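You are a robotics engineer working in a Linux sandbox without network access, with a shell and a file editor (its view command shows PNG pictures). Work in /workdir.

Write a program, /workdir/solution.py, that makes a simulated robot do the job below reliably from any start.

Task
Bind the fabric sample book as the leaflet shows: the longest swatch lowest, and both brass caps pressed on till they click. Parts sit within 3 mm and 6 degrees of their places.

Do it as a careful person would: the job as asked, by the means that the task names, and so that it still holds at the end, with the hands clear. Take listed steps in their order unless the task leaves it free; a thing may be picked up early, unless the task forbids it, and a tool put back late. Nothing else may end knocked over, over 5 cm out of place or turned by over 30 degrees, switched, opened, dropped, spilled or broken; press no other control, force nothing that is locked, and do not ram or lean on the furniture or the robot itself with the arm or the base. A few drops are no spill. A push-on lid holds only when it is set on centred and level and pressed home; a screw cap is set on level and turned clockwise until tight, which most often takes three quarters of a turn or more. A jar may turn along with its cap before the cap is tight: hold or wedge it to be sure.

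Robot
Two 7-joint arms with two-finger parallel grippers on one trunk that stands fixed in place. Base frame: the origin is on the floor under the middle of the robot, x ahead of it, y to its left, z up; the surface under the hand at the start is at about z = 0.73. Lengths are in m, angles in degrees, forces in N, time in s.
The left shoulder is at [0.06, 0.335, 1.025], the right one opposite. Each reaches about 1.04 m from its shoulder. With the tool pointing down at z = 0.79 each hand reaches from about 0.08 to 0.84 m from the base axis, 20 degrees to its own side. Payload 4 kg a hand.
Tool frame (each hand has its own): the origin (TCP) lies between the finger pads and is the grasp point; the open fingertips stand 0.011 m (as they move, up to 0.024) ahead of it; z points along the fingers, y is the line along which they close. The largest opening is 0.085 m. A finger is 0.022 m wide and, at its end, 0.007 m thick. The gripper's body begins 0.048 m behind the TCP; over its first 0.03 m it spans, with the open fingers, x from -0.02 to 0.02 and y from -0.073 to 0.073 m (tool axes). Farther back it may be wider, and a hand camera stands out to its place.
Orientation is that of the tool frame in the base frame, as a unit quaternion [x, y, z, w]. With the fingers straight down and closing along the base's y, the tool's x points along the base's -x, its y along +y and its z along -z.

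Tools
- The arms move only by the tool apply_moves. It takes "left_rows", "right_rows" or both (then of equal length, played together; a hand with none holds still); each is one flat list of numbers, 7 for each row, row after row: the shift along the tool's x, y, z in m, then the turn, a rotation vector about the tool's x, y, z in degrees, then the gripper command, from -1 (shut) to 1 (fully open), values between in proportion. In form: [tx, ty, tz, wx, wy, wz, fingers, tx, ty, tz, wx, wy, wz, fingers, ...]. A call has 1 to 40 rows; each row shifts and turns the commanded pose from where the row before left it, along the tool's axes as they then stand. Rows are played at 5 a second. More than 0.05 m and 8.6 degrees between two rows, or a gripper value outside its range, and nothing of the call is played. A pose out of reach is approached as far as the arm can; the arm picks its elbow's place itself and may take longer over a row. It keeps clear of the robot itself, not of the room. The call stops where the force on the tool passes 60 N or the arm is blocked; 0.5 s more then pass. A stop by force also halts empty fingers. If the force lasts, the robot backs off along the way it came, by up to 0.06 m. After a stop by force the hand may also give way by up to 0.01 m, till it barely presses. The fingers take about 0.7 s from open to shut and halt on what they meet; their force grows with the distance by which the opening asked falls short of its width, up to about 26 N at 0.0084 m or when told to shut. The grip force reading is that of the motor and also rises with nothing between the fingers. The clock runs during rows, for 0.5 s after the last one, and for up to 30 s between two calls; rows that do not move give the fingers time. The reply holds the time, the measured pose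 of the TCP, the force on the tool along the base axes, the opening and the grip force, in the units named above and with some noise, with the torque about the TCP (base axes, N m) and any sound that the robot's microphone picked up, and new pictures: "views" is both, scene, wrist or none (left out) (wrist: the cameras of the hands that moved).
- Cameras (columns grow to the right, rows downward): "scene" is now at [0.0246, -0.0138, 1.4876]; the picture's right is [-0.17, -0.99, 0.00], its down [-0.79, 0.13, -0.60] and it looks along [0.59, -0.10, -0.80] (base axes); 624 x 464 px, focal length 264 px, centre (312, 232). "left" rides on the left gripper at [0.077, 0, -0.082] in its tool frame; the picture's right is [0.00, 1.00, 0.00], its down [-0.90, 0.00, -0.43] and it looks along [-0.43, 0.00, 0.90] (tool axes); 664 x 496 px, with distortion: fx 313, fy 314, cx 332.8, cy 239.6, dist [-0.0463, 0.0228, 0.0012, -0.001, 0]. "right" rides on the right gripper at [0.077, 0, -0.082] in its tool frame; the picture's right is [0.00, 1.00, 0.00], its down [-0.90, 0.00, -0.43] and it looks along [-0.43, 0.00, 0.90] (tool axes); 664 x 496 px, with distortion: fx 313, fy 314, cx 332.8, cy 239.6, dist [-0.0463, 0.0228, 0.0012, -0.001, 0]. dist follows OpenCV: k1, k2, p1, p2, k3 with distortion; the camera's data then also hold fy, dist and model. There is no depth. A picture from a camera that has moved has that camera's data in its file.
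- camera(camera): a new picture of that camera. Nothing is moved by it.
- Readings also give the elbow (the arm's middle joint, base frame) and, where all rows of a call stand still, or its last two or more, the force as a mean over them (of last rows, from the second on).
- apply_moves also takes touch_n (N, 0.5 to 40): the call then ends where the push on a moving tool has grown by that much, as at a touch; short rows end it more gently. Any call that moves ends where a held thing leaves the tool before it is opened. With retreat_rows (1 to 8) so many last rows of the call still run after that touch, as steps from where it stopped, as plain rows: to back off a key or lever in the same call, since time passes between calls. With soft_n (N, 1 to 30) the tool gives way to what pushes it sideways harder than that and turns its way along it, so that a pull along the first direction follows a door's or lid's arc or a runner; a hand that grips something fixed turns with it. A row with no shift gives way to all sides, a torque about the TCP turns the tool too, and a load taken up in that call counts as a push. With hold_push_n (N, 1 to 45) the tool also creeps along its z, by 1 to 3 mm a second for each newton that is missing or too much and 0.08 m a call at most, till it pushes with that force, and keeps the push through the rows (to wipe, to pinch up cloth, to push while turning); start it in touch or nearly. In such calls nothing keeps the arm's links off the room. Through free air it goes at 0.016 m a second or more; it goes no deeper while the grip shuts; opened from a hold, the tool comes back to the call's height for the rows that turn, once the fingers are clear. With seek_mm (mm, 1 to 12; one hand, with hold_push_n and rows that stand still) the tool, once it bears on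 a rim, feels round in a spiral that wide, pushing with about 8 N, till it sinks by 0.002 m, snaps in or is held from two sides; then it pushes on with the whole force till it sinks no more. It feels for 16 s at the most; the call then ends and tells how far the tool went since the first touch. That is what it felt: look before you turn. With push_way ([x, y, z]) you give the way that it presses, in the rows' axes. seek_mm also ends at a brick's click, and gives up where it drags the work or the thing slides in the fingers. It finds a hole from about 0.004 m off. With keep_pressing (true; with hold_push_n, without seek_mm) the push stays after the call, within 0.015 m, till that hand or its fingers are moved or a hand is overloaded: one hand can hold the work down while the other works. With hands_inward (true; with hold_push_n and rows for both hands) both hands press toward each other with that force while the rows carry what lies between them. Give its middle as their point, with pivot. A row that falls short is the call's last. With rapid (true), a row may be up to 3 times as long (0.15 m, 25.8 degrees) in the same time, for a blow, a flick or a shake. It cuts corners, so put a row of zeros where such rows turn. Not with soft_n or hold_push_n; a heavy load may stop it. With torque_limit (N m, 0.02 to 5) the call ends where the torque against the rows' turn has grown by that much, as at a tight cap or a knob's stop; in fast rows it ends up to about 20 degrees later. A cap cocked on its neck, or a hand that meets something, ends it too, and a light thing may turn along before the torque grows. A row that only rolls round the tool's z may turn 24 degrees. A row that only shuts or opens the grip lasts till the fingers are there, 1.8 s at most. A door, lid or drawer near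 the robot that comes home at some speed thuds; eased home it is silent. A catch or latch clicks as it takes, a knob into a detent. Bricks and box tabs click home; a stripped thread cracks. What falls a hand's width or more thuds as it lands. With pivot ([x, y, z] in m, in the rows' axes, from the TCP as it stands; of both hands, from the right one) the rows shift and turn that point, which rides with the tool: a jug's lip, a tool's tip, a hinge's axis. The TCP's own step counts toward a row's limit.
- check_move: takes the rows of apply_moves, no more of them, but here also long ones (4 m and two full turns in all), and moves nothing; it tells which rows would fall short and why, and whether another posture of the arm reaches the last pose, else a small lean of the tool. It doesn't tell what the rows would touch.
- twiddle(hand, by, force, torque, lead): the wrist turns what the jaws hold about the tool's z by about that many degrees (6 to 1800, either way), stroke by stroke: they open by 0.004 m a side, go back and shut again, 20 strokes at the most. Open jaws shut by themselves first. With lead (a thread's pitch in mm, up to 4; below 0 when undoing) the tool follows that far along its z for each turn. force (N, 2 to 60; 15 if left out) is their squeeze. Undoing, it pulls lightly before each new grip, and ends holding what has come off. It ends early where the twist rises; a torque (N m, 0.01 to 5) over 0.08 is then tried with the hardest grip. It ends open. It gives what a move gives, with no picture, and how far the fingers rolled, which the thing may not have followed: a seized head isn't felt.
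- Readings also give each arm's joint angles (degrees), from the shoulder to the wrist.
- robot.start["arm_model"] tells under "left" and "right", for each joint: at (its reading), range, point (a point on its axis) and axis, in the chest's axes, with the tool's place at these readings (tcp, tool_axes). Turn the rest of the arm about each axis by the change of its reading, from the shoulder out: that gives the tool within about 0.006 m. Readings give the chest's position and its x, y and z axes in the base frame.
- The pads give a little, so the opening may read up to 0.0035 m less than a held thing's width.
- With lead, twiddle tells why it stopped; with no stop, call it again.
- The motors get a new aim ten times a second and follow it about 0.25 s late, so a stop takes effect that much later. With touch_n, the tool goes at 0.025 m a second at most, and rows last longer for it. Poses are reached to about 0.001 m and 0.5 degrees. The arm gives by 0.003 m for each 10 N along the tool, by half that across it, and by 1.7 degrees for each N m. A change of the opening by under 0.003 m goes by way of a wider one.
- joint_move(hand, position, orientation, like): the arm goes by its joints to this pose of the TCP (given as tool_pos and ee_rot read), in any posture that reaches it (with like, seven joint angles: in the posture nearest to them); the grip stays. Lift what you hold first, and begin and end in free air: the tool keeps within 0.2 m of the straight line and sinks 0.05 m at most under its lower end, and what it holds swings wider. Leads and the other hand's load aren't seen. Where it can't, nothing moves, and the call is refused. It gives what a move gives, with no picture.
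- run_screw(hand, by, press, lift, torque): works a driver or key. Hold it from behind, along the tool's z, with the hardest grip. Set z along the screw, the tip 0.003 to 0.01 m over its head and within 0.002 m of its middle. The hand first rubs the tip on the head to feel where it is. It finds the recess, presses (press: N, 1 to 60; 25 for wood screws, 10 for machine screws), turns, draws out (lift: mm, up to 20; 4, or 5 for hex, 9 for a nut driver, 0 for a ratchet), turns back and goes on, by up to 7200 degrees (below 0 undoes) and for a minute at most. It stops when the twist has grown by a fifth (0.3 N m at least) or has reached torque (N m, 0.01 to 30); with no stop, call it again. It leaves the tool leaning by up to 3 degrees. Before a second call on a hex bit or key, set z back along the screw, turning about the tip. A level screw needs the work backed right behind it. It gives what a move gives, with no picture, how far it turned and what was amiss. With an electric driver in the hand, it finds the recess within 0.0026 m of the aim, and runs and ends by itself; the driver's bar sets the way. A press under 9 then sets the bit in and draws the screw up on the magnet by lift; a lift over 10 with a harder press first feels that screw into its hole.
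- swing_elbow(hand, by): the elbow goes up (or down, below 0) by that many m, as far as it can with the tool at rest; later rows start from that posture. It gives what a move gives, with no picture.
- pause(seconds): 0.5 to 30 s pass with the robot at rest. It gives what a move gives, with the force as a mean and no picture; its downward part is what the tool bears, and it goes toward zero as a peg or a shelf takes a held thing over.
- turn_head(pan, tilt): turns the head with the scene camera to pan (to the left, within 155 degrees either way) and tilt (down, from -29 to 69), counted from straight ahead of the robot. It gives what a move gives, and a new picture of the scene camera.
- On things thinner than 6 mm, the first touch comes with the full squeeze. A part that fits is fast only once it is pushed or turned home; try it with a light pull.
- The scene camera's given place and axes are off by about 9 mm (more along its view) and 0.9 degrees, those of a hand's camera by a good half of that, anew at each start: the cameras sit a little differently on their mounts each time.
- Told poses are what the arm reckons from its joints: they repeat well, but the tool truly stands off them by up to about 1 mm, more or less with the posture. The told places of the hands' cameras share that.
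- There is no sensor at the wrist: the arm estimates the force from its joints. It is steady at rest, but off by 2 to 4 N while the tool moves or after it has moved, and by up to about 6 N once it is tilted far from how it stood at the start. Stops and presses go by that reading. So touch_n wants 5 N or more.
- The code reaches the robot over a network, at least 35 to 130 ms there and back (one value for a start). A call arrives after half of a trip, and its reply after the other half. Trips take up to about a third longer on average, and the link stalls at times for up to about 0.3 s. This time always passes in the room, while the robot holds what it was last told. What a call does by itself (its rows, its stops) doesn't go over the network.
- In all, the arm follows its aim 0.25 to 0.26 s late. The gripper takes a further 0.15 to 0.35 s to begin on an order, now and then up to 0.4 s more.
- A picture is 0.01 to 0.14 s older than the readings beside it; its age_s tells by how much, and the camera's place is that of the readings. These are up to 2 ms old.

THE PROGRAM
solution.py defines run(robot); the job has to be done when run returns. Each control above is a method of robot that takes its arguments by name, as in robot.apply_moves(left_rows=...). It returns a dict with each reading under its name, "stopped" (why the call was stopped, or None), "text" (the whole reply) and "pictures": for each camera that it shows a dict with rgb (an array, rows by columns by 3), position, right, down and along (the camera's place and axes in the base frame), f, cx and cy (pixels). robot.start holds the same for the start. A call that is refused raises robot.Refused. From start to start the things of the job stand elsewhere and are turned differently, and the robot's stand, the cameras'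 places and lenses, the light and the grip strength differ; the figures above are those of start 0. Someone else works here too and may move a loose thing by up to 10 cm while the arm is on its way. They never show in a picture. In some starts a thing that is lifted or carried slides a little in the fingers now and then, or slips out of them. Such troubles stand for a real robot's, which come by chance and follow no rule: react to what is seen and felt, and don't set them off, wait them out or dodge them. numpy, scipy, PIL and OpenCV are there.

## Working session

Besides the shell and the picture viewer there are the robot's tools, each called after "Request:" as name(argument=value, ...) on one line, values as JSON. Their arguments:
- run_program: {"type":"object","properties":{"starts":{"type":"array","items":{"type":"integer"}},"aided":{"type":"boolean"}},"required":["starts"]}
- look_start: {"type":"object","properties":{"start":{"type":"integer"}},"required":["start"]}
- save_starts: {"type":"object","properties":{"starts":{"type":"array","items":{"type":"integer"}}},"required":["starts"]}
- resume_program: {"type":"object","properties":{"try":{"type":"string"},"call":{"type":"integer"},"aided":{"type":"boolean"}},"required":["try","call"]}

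Start 0 reads:
clock: 0.0
left_tool_pos: [0.5227, 0.1499, 1.0064]
left_ee_rot: [0.0, 1.0, 0.0, 0.0]
left_force: [0.0, 0.0, 0.0]
left_ft_torque: [0.0, 0.0, 0.0]
left_gripper_width: 0.0851
left_finger_force: 0.0
left_joint angles: [-2.3, 33.0, -40.9, 76.8, 21.4, 77.9, 141.5]
left_elbow: [0.2851, 0.3461, 1.3801]
right_tool_pos: [0.46, -0.2897, 1.0674]
right_ee_rot: [0.001, 1.0, 0.0, 0.001]
right_force: [0.0, 0.0, 0.0]
right_ft_torque: [0.0, 0.0, 0.0]
right_gripper_width: 0.0851
right_finger_force: 0.0
right_joint angles: [-42.7, 33.5, -82.6, 86.4, 33.2, 88.9, 140.9]
right_elbow: [0.219, -0.4919, 1.379]
chest position: [-0.0001, 0.0, 1.0248]
chest axes: [[1.0, 0.0, 0.0], [0.0, 1.0, 0.0], [0.0, 0.0, 1.0]]
head pan, tilt: [-9.7, 53.1]
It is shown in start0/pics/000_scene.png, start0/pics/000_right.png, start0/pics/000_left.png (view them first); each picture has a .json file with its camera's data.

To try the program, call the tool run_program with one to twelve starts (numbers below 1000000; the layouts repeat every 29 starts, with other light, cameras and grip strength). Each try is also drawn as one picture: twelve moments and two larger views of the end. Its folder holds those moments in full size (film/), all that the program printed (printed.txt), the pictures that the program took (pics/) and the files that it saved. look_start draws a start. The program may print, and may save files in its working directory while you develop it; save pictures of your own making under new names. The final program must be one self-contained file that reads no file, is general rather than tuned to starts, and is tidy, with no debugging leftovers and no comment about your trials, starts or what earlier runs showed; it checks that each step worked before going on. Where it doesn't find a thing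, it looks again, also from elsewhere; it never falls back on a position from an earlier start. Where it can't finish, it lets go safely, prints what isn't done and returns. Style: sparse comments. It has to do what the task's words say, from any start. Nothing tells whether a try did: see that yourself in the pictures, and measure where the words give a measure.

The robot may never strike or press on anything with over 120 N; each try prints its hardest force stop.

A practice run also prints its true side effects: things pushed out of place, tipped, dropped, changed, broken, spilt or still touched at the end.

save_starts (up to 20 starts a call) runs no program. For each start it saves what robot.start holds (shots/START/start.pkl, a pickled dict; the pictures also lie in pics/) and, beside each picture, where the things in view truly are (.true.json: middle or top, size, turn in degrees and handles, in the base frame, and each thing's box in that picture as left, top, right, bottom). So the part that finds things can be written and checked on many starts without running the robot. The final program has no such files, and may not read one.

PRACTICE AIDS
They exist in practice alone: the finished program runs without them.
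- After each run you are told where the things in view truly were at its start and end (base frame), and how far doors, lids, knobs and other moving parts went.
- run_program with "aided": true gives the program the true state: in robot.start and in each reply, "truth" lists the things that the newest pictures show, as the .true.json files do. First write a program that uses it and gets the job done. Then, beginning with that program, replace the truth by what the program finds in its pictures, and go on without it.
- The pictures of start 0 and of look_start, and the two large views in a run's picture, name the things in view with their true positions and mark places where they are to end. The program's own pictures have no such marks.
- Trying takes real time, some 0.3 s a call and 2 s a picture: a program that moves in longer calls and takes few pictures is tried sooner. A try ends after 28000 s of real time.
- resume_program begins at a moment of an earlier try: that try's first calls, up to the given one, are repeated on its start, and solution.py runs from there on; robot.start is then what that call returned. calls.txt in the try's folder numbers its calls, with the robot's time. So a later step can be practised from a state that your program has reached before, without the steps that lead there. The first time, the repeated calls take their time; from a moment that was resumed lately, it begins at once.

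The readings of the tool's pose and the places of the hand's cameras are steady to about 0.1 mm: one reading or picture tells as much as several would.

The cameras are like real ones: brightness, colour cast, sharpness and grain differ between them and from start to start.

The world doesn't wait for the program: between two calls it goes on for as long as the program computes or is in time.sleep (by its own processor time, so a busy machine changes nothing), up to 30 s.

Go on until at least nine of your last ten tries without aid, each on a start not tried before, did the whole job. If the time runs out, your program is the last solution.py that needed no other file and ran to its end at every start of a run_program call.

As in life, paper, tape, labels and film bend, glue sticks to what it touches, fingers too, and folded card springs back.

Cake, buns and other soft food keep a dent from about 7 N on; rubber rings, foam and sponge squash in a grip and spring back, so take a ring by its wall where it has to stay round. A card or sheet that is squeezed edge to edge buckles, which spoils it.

```bash
cd /workdir; ls -laR . | head -50; cat start0/pics/*.json; nproc; free -g; python3 -c "import cv2, scipy, numpy; print(cv2.__version__, scipy.__version__, numpy.__version__)"
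```

```text
.:
total 16
drwxr-xr-x  4 agent agent 4096 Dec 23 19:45 .
drwxr-xr-x 22 root  root  4096 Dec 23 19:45 ..
drwxr-xr-x  2 agent agent 4096 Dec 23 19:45 pics
drwxr-xr-x  3 agent agent 4096 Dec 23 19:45 start0

./pics:
total 8
drwxr-xr-x 2 agent agent 4096 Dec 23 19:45 .
drwxr-xr-x 4 agent agent 4096 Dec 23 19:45 ..

./start0:
total 12
drwxr-xr-x 3 agent agent 4096 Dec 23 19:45 .
drwxr-xr-x 4 agent agent 4096 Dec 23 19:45 ..
drwxr-xr-x 2 agent agent 4096 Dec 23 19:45 pics

./start0/pics:
total 1352
drwxr-xr-x 2 agent agent   4096 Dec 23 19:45 .
drwxr-xr-x 3 agent agent   4096 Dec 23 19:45 ..
-rw-r--r-- 1 agent agent    273 Jan  1  1970 000_left.json
-rw-r--r-- 1 agent agent 515618 Jan  1  1970 000_left.png
-rw-r--r-- 1 agent agent    272 Jan  1  1970 000_right.json
-rw-r--r-- 1 agent agent 445695 Jan  1  1970 000_right.png
-rw-r--r-- 1 agent agent    199 Jan  1  1970 000_scene.json
-rw-r--r-- 1 agent agent 401382 Jan  1  1970 000_scene.png
{"position": [0.4446, 0.1506, 1.0879], "right": [-0.0024, 1.0, 0.0009], "down": [0.9025, 0.0017, 0.4306], "along": [0.4306, 0.0018, -0.9025], "f": 313.0, "cx": 332.8, "cy": 239.6, "fy": 314.0, "dist": [-0.0463, 0.0228, 0.0012, -0.001, 0], "model": "radial", "age_s": 0.131}{"position": [0.3827, -0.2896, 1.1489], "right": [-0.0005, 1.0, 0.0003], "down": [0.902, 0.0002, 0.4317], "along": [0.4317, 0.0005, -0.902], "f": 313.0, "cx": 332.8, "cy": 239.6, "fy": 314.0, "dist": [-0.0463, 0.0228, 0.0012, -0.001, 0], "model": "radial", "age_s": 0.118}{"position": [0.0246, -0.0138, 1.4876], "right": [-0.1684, -0.9857, 0.0], "down": [-0.7881, 0.1347, -0.6006], "along": [0.592, -0.1012, -0.7995], "f": 263.5, "cx": 312.0, "cy": 232.0, "age_s": 0.124}2
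               total        used        free      shared  buff/cache   available
Mem:               3           0           3           0           0           3
Swap:              0           0           0
4.12.0 1.16.1 2.3.5
```

View /workdir/start0/pics/000_scene.png

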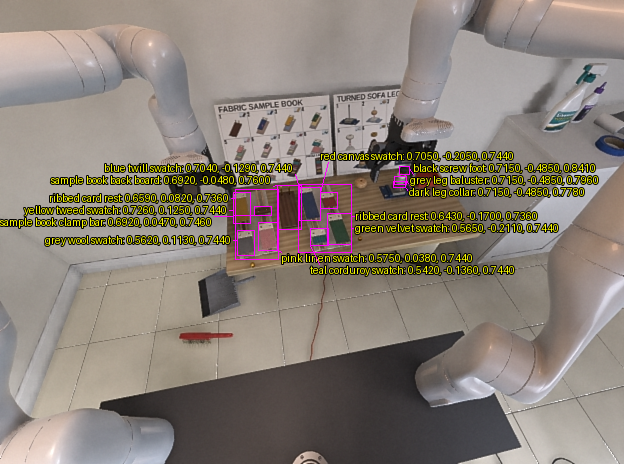

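View /workdir/start0/pics/000_left.png

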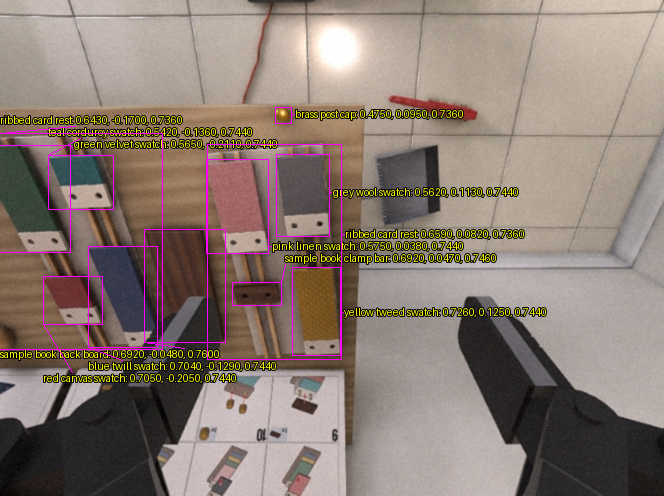

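View /workdir/start0/pics/000_right.png

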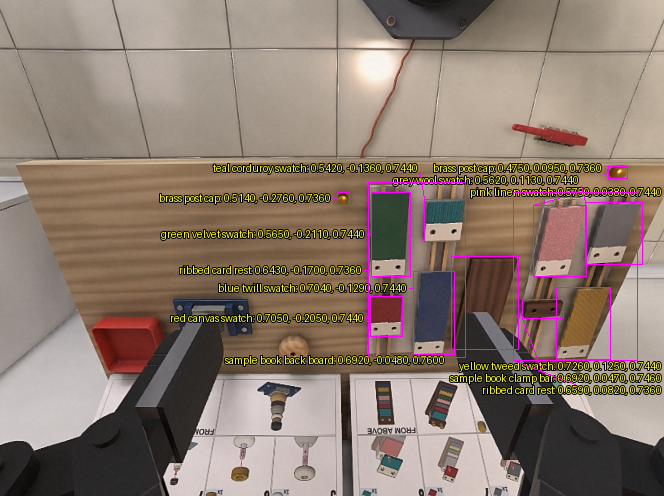

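Request:
save_starts(starts=[0,1,2,3,4,5,6,7,8,9,10,11,12,13,14])

```text
shots/0: start.pkl, pics/000_scene.true.json, pics/000_right.true.json, pics/000_left.true.json
shots/1: start.pkl, pics/000_scene.true.json, pics/000_right.true.json, pics/000_left.true.json
shots/2: start.pkl, pics/000_scene.true.json, pics/000_right.true.json, pics/000_left.true.json
shots/3: start.pkl, pics/000_scene.true.json, pics/000_right.true.json, pics/000_left.true.json
shots/4: start.pkl, pics/000_scene.true.json, pics/000_right.true.json, pics/000_left.true.json
shots/5: start.pkl, pics/000_scene.true.json, pics/000_right.true.json, pics/000_left.true.json
shots/6: start.pkl, pics/000_scene.true.json, pics/000_right.true.json, pics/000_left.true.json
shots/7: start.pkl, pics/000_scene.true.json, pics/000_right.true.json, pics/000_left.true.json
shots/8: start.pkl, pics/000_scene.true.json, pics/000_right.true.json, pics/000_left.true.json
shots/9: start.pkl, pics/000_scene.true.json, pics/000_right.true.json, pics/000_left.true.json
shots/10: start.pkl, pics/000_scene.true.json, pics/000_right.true.json, pics/000_left.true.json
shots/11: start.pkl, pics/000_scene.true.json, pics/000_right.true.json, pics/000_left.true.json
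shots/12: start.pkl, pics/000_scene.true.json, pics/000_right.true.json, pics/000_left.true.json
shots/13: start.pkl, pics/000_scene.true.json, pics/000_right.true.json, pics/000_left.true.json
shots/14: start.pkl, pics/000_scene.true.json, pics/000_right.true.json, pics/000_left.true.json
```

Request:
look_start(start=1)

```text
clock: 0.0
left_tool_pos: [0.5351, 0.2609, 0.9755]
left_ee_rot: [0.0, 1.0, 0.0, 0.0]
left_force: [0.0, 0.0, 0.0]
left_ft_torque: [0.0, 0.0, 0.0]
left_gripper_width: 0.0851
left_finger_force: 0.1
left_joint angles: [-24.6, 38.5, -58.2, 83.8, 33.0, 76.0, 144.1]
left_elbow: [0.2909, 0.445, 1.3581]
right_tool_pos: [0.5127, -0.1806, 1.0416]
right_ee_rot: [0.001, 1.0, 0.001, 0.0]
right_force: [0.0, 0.0, 0.0]
right_ft_torque: [0.0, 0.0, 0.0]
right_gripper_width: 0.0851
right_finger_force: 0.1
right_joint angles: [-9.0, 30.2, -46.3, 76.3, 21.4, 82.3, 143.8]
right_elbow: [0.2641, -0.3698, 1.3911]
chest position: [0.0, 0.0001, 1.0249]
chest axes: [[1.0, 0.0, 0.0], [0.0, 1.0, 0.0], [0.0, 0.0, 1.0]]
head pan, tilt: [-10.9, 54.6]
pictures: runs/002_start1/pics/000_scene.png, runs/002_start1/pics/000_right.png, runs/002_start1/pics/000_left.png
```

```bash
cd /workdir; ls shots/0 shots/0/pics; python3 -c "
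import json,pickle
for c in ['scene','left','right']:
    print(c)
    d=json.load(open(f'shots/0/pics/000_{c}.true.json'))
    if isinstance(d,dict):
        for k,v in d.items():
            if isinstance(v,list):
                for t in v: print(k,t)
            else: print(k,v)
    else:
        for t in d: print(t)
s=pickle.load(open('shots/0/start.pkl','rb'))
for k,v in s.items():
    if k!='pictures': print(k,v)
print({k:list(v.keys()) for k,v in s['pictures'].items()})
"
```

```text
shots/0:
pics
start.pkl

shots/0/pics:
000_left.json
000_left.png
000_left.true.json
000_right.json
000_right.png
000_right.true.json
000_scene.json
000_scene.png
000_scene.true.json
scene
time_s 0.0
things {'name': 'sample book back board', 'centre': [0.692, -0.048, 0.76], 'size': [0.07, 0.176, 0.06], 'yaw': -90.0, 'tilt': 0, 'foot_top_z': [0.73, 0.79], 'box': [277, 185, 301, 229]}
things {'name': 'blue twill swatch', 'centre': [0.704, -0.129, 0.744], 'size': [0.05, 0.16, 0.004], 'yaw': -88.0, 'tilt': 0, 'foot_top_z': [0.742, 0.746], 'box': [299, 187, 320, 220]}
things {'name': 'yellow tweed swatch', 'centre': [0.726, 0.125, 0.744], 'size': [0.05, 0.143, 0.004], 'yaw': -86.0, 'tilt': 0, 'foot_top_z': [0.742, 0.746], 'box': [233, 192, 250, 223]}
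things {'name': 'green velvet swatch', 'centre': [0.565, -0.211, 0.744], 'size': [0.05, 0.126, 0.004], 'yaw': -88.0, 'tilt': 0, 'foot_top_z': [0.742, 0.746], 'box': [327, 213, 351, 244]}
things {'name': 'pink linen swatch', 'centre': [0.575, 0.038, 0.744], 'size': [0.05, 0.109, 0.004], 'yaw': -86.0, 'tilt': 0, 'foot_top_z': [0.742, 0.746], 'box': [258, 222, 277, 250]}
things {'name': 'grey wool swatch', 'centre': [0.562, 0.113, 0.744], 'size': [0.05, 0.092, 0.004], 'yaw': -86.0, 'tilt': 0, 'foot_top_z': [0.742, 0.746], 'box': [237, 230, 254, 255]}
things {'name': 'red canvas swatch', 'centre': [0.705, -0.205, 0.744], 'size': [0.05, 0.075, 0.004], 'yaw': -88.0, 'tilt': 0, 'foot_top_z': [0.742, 0.746], 'box': [320, 192, 337, 208]}
things {'name': 'teal corduroy swatch', 'centre': [0.542, -0.136, 0.744], 'size': [0.05, 0.058, 0.004], 'yaw': -88.0, 'tilt': 0, 'foot_top_z': [0.742, 0.746], 'box': [310, 228, 328, 245]}
things {'name': 'sample book clamp bar', 'centre': [0.692, 0.047, 0.746], 'size': [0.058, 0.028, 0.008], 'yaw': -86.0, 'tilt': 0, 'foot_top_z': [0.742, 0.75], 'box': [254, 206, 271, 215]}
things {'name': 'brass post cap', 'centre': [0.475, 0.095, 0.736], 'size': [0.015, 0.015, 0.013], 'yaw': 8.0, 'tilt': 0, 'foot_top_z': [0.73, 0.743]}
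things {'name': 'brass post cap', 'centre': [0.514, -0.276, 0.736], 'size': [0.015, 0.015, 0.013], 'yaw': -169.0, 'tilt': 0, 'foot_top_z': [0.73, 0.743]}
things {'name': 'ribbed card rest', 'centre': [0.659, 0.082, 0.736], 'size': [0.128, 0.3, 0.012], 'yaw': -86.0, 'tilt': 0, 'foot_top_z': [0.73, 0.742], 'box': [235, 189, 278, 259]}
things {'name': 'black screw foot', 'centre': [0.715, -0.485, 0.841], 'size': [0.032, 0.032, 0.018], 'yaw': -90.0, 'tilt': 0, 'foot_top_z': [0.832, 0.85], 'box': [399, 166, 409, 174]}
things {'name': 'ribbed card rest', 'centre': [0.643, -0.17, 0.736], 'size': [0.128, 0.3, 0.012], 'yaw': -88.0, 'tilt': 0, 'foot_top_z': [0.73, 0.742], 'box': [298, 184, 351, 252]}
things {'name': 'grey leg baluster', 'centre': [0.715, -0.485, 0.796], 'size': [0.042, 0.04, 0.026], 'yaw': -90.0, 'tilt': 0, 'foot_top_z': [0.783, 0.809], 'box': [394, 176, 406, 184]}
things {'name': 'dark leg collar', 'centre': [0.715, -0.485, 0.778], 'size': [0.044, 0.042, 0.01], 'yaw': -90.0, 'tilt': 0, 'foot_top_z': [0.773, 0.783], 'box': [393, 181, 405, 187]}
left
time_s 0.0
things {'name': 'sample book back board', 'centre': [0.692, -0.048, 0.76], 'size': [0.07, 0.176, 0.06], 'yaw': -90.0, 'tilt': 0, 'foot_top_z': [0.73, 0.79], 'box': [144, 229, 225, 342]}
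things {'name': 'blue twill swatch', 'centre': [0.704, -0.129, 0.744], 'size': [0.05, 0.16, 0.004], 'yaw': -88.0, 'tilt': 0, 'foot_top_z': [0.742, 0.746], 'box': [88, 246, 157, 347]}
things {'name': 'yellow tweed swatch', 'centre': [0.726, 0.125, 0.744], 'size': [0.05, 0.143, 0.004], 'yaw': -86.0, 'tilt': 0, 'foot_top_z': [0.742, 0.746], 'box': [292, 267, 340, 355]}
things {'name': 'green velvet swatch', 'centre': [0.565, -0.211, 0.744], 'size': [0.05, 0.126, 0.004], 'yaw': -88.0, 'tilt': 0, 'foot_top_z': [0.742, 0.746], 'box': [-10, 145, 70, 252]}
things {'name': 'pink linen swatch', 'centre': [0.575, 0.038, 0.744], 'size': [0.05, 0.109, 0.004], 'yaw': -86.0, 'tilt': 0, 'foot_top_z': [0.742, 0.746], 'box': [206, 159, 268, 253]}
things {'name': 'grey wool swatch', 'centre': [0.562, 0.113, 0.744], 'size': [0.05, 0.092, 0.004], 'yaw': -86.0, 'tilt': 0, 'foot_top_z': [0.742, 0.746], 'box': [276, 154, 329, 236]}
things {'name': 'red canvas swatch', 'centre': [0.705, -0.205, 0.744], 'size': [0.05, 0.075, 0.004], 'yaw': -88.0, 'tilt': 0, 'foot_top_z': [0.742, 0.746], 'box': [43, 276, 102, 324]}
things {'name': 'teal corduroy swatch', 'centre': [0.542, -0.136, 0.744], 'size': [0.05, 0.058, 0.004], 'yaw': -88.0, 'tilt': 0, 'foot_top_z': [0.742, 0.746], 'box': [48, 155, 113, 209]}
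things {'name': 'sample book clamp bar', 'centre': [0.692, 0.047, 0.746], 'size': [0.058, 0.028, 0.008], 'yaw': -86.0, 'tilt': 0, 'foot_top_z': [0.742, 0.75], 'box': [232, 282, 281, 305]}
things {'name': 'brass post cap', 'centre': [0.475, 0.095, 0.736], 'size': [0.015, 0.015, 0.013], 'yaw': 8.0, 'tilt': 0, 'foot_top_z': [0.73, 0.743], 'box': [275, 107, 291, 123]}
things {'name': 'brass post cap', 'centre': [0.514, -0.276, 0.736], 'size': [0.015, 0.015, 0.013], 'yaw': -169.0, 'tilt': 0, 'foot_top_z': [0.73, 0.743]}
things {'name': 'ribbed card rest', 'centre': [0.659, 0.082, 0.736], 'size': [0.128, 0.3, 0.012], 'yaw': -86.0, 'tilt': 0, 'foot_top_z': [0.73, 0.742], 'box': [207, 144, 341, 359]}
things {'name': 'black screw foot', 'centre': [0.715, -0.485, 0.841], 'size': [0.032, 0.032, 0.018], 'yaw': -90.0, 'tilt': 0, 'foot_top_z': [0.832, 0.85]}
things {'name': 'ribbed card rest', 'centre': [0.643, -0.17, 0.736], 'size': [0.128, 0.3, 0.012], 'yaw': -88.0, 'tilt': 0, 'foot_top_z': [0.73, 0.742], 'box': [-11, 133, 162, 349]}
things {'name': 'grey leg baluster', 'centre': [0.715, -0.485, 0.796], 'size': [0.042, 0.04, 0.026], 'yaw': -90.0, 'tilt': 0, 'foot_top_z': [0.783, 0.809]}
things {'name': 'dark leg collar', 'centre': [0.715, -0.485, 0.778], 'size': [0.044, 0.042, 0.01], 'yaw': -90.0, 'tilt': 0, 'foot_top_z': [0.773, 0.783]}
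right
time_s 0.0
things {'name': 'sample book back board', 'centre': [0.692, -0.048, 0.76], 'size': [0.07, 0.176, 0.06], 'yaw': -90.0, 'tilt': 0, 'foot_top_z': [0.73, 0.79], 'box': [451, 256, 518, 349]}
things {'name': 'blue twill swatch', 'centre': [0.704, -0.129, 0.744], 'size': [0.05, 0.16, 0.004], 'yaw': -88.0, 'tilt': 0, 'foot_top_z': [0.742, 0.746], 'box': [413, 271, 454, 354]}
things {'name': 'yellow tweed swatch', 'centre': [0.726, 0.125, 0.744], 'size': [0.05, 0.143, 0.004], 'yaw': -86.0, 'tilt': 0, 'foot_top_z': [0.742, 0.746], 'box': [556, 287, 610, 359]}
things {'name': 'green velvet swatch', 'centre': [0.565, -0.211, 0.744], 'size': [0.05, 0.126, 0.004], 'yaw': -88.0, 'tilt': 0, 'foot_top_z': [0.742, 0.746], 'box': [371, 192, 410, 276]}
things {'name': 'pink linen swatch', 'centre': [0.575, 0.038, 0.744], 'size': [0.05, 0.109, 0.004], 'yaw': -86.0, 'tilt': 0, 'foot_top_z': [0.742, 0.746], 'box': [533, 205, 586, 276]}
things {'name': 'grey wool swatch', 'centre': [0.562, 0.113, 0.744], 'size': [0.05, 0.092, 0.004], 'yaw': -86.0, 'tilt': 0, 'foot_top_z': [0.742, 0.746], 'box': [585, 202, 642, 264]}
things {'name': 'red canvas swatch', 'centre': [0.705, -0.205, 0.744], 'size': [0.05, 0.075, 0.004], 'yaw': -88.0, 'tilt': 0, 'foot_top_z': [0.742, 0.746], 'box': [370, 296, 402, 336]}
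things {'name': 'teal corduroy swatch', 'centre': [0.542, -0.136, 0.744], 'size': [0.05, 0.058, 0.004], 'yaw': -88.0, 'tilt': 0, 'foot_top_z': [0.742, 0.746], 'box': [424, 199, 465, 241]}
things {'name': 'sample book clamp bar', 'centre': [0.692, 0.047, 0.746], 'size': [0.058, 0.028, 0.008], 'yaw': -86.0, 'tilt': 0, 'foot_top_z': [0.742, 0.75], 'box': [522, 299, 563, 318]}
things {'name': 'brass post cap', 'centre': [0.475, 0.095, 0.736], 'size': [0.015, 0.015, 0.013], 'yaw': 8.0, 'tilt': 0, 'foot_top_z': [0.73, 0.743], 'box': [608, 166, 627, 178]}
things {'name': 'brass post cap', 'centre': [0.514, -0.276, 0.736], 'size': [0.015, 0.015, 0.013], 'yaw': -169.0, 'tilt': 0, 'foot_top_z': [0.73, 0.743], 'box': [337, 192, 349, 205]}
things {'name': 'ribbed card rest', 'centre': [0.659, 0.082, 0.736], 'size': [0.128, 0.3, 0.012], 'yaw': -86.0, 'tilt': 0, 'foot_top_z': [0.73, 0.742], 'box': [513, 192, 637, 360]}
things {'name': 'black screw foot', 'centre': [0.715, -0.485, 0.841], 'size': [0.032, 0.032, 0.018], 'yaw': -90.0, 'tilt': 0, 'foot_top_z': [0.832, 0.85]}
things {'name': 'ribbed card rest', 'centre': [0.643, -0.17, 0.736], 'size': [0.128, 0.3, 0.012], 'yaw': -88.0, 'tilt': 0, 'foot_top_z': [0.73, 0.742], 'box': [368, 182, 465, 357]}
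things {'name': 'grey leg baluster', 'centre': [0.715, -0.485, 0.796], 'size': [0.042, 0.04, 0.026], 'yaw': -90.0, 'tilt': 0, 'foot_top_z': [0.783, 0.809]}
things {'name': 'dark leg collar', 'centre': [0.715, -0.485, 0.778], 'size': [0.044, 0.042, 0.01], 'yaw': -90.0, 'tilt': 0, 'foot_top_z': [0.773, 0.783]}
stopped None
text clock: 0.0
left_tool_pos: [0.5227, 0.1499, 1.0064]
left_ee_rot: [0.0, 1.0, 0.0, 0.0]
left_force: [0.0, 0.0, 0.0]
left_ft_torque: [0.0, 0.0, 0.0]
left_gripper_width: 0.0851
left_finger_force: 0.0
left_joint angles: [-2.3, 33.0, -40.9, 76.8, 21.4, 77.9, 141.5]
left_elbow: [0.2851, 0.3461, 1.3801]
right_tool_pos: [0.46, -0.2897, 1.0674]
right_ee_rot: [0.001, 1.0, 0.0, 0.001]
right_force: [0.0, 0.0, 0.0]
right_ft_torque: [0.0, 0.0, 0.0]
right_gripper_width: 0.0851
right_finger_force: 0.0
right_joint angles: [-42.7, 33.5, -82.6, 86.4, 33.2, 88.9, 140.9]
right_elbow: [0.219, -0.4919, 1.379]
chest position: [-0.0001, 0.0, 1.0248]
chest axes: [[1.0, 0.0, 0.0], [0.0, 1.0, 0.0], [0.0, 0.0, 1.0]]
head pan, tilt: [-9.7, 53.1]
clock 0.0
left_tool_pos [0.5227, 0.1499, 1.0064]
left_ee_rot [0.0, 1.0, 0.0, 0.0]
left_force [0.0, 0.0, 0.0]
left_ft_torque [0.0, 0.0, 0.0]
left_gripper_width 0.0851
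left_finger_force 0.0
left_joint angles [-2.3, 33.0, -40.9, 76.8, 21.4, 77.9, 141.5]
left_elbow [0.2851, 0.3461, 1.3801]
right_tool_pos [0.46, -0.2897, 1.0674]
right_ee_rot [0.001, 1.0, 0.0, 0.001]
right_force [0.0, 0.0, 0.0]
right_ft_torque [0.0, 0.0, 0.0]
right_gripper_width 0.0851
right_finger_force 0.0
right_joint angles [-42.7, 33.5, -82.6, 86.4, 33.2, 88.9, 140.9]
right_elbow [0.219, -0.4919, 1.379]
chest position [-0.0001, 0.0, 1.0248]
chest axes [[1.0, 0.0, 0.0], [0.0, 1.0, 0.0], [0.0, 0.0, 1.0]]
head pan, tilt [-9.7, 53.1]
arm_model {'left': {'at': [-2.28, 33.03, -40.88, 76.85, 21.43, 77.88, 141.54], 'range': [[-175.0, 175.0], [-126.0, 126.0], [-175.0, 175.0], [2.0, 145.0], [-175.0, 175.0], [-117.0, 117.0], [-175.0, 175.0]], 'point': [[0.06, 0.33, -0.1284], [0.0598, 0.3354, 0.0], [0.1741, 0.3463, 0.1764], [0.2854, 0.3459, 0.355], [0.4417, 0.2144, 0.3135], [0.5228, 0.1499, 0.2912], [0.5227, 0.1499, 0.1237]], 'axis': [[0.0, 0.0, -1.0], [-0.0398, 0.9992, 0.0], [0.5446, 0.0217, 0.8384], [0.5182, 0.7773, -0.3567], [0.7661, -0.6073, -0.2105], [0.6213, 0.7836, 0.0004], [-0.0001, 0.0006, -1.0]], 'slides': [False, False, False, False, False, False, False], 'tcp': [0.5226, 0.15, -0.0183], 'tool_axes': [[-1.0, -0.0009, 0.0001], [-0.0009, 1.0, 0.0006], [-0.0001, 0.0006, -1.0]]}, 'right': {'at': [-42.75, 33.49, -82.55, 86.37, 33.22, 88.9, 140.9], 'range': [[-175.0, 175.0], [-126.0, 126.0], [-175.0, 175.0], [2.0, 145.0], [-175.0, 175.0], [-117.0, 117.0], [-175.0, 175.0]], 'point': [[0.06, -0.33, -0.1284], [0.0564, -0.334, 0.0], [0.1373, -0.4174, 0.1755], [0.2192, -0.492, 0.3544], [0.3778, -0.3566, 0.354], [0.4599, -0.2897, 0.352], [0.46, -0.2896, 0.1846]], 'axis': [[0.0, 0.0, 1.0], [0.6788, 0.7344, 0.0], [-0.4052, 0.3745, -0.834], [-0.5193, 0.6565, 0.5472], [-0.7766, -0.6298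, 0.0186], [-0.6299, 0.7767, -0.0008], [-0.001, 0.0002, 1.0]], 'slides': [False, False, False, False, False, False, False], 'tcp': [0.4601, -0.2897, 0.0425], 'tool_axes': [[-1.0, 0.001, -0.001], [0.001, 1.0, -0.0002], [0.001, -0.0002, -1.0]]}}
{'scene': ['position', 'right', 'down', 'along', 'f', 'cx', 'cy', 'age_s', 'rgb'], 'right': ['position', 'right', 'down', 'along', 'f', 'cx', 'cy', 'fy', 'dist', 'model', 'age_s', 'rgb'], 'left': ['position', 'right', 'down', 'along', 'f', 'cx', 'cy', 'fy', 'dist', 'model', 'age_s', 'rgb']}
```

View /workdir/runs/002_start1/pics/000_right.png

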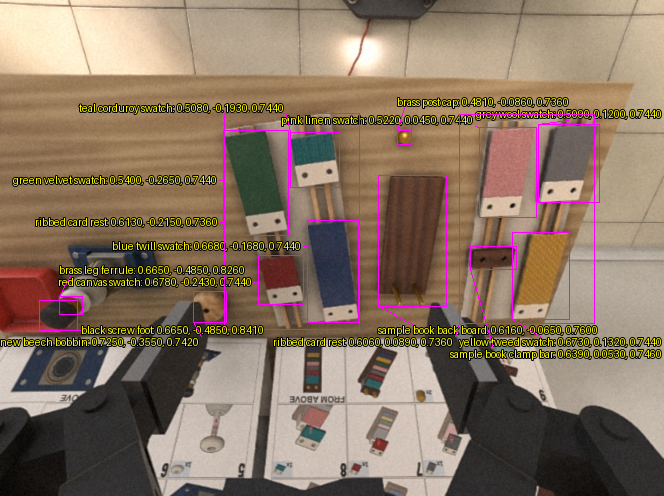

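View /workdir/shots/0/pics/000_scene.png

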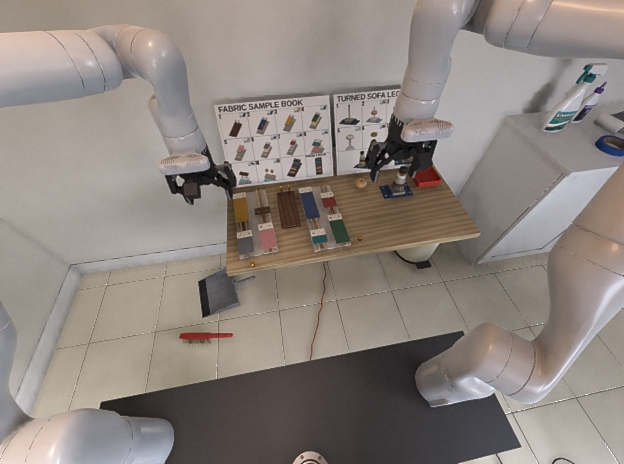

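Request:
save_starts(starts=[15,16,17,18,19,20,21,22,23,24,25,26,27,28])

```text
shots/15: start.pkl, pics/000_scene.true.json, pics/000_right.true.json, pics/000_left.true.json
shots/16: start.pkl, pics/000_scene.true.json, pics/000_right.true.json, pics/000_left.true.json
shots/17: start.pkl, pics/000_scene.true.json, pics/000_right.true.json, pics/000_left.true.json
shots/18: start.pkl, pics/000_scene.true.json, pics/000_right.true.json, pics/000_left.true.json
shots/19: start.pkl, pics/000_scene.true.json, pics/000_right.true.json, pics/000_left.true.json
shots/20: start.pkl, pics/000_scene.true.json, pics/000_right.true.json, pics/000_left.true.json
shots/21: start.pkl, pics/000_scene.true.json, pics/000_right.true.json, pics/000_left.true.json
shots/22: start.pkl, pics/000_scene.true.json, pics/000_right.true.json, pics/000_left.true.json
shots/23: start.pkl, pics/000_scene.true.json, pics/000_right.true.json, pics/000_left.true.json
shots/24: start.pkl, pics/000_scene.true.json, pics/000_right.true.json, pics/000_left.true.json
shots/25: start.pkl, pics/000_scene.true.json, pics/000_right.true.json, pics/000_left.true.json
shots/26: start.pkl, pics/000_scene.true.json, pics/000_right.true.json, pics/000_left.true.json
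shots/27: start.pkl, pics/000_scene.true.json, pics/000_right.true.json, pics/000_left.true.json
shots/28: start.pkl, pics/000_scene.true.json, pics/000_right.true.json, pics/000_left.true.json
```

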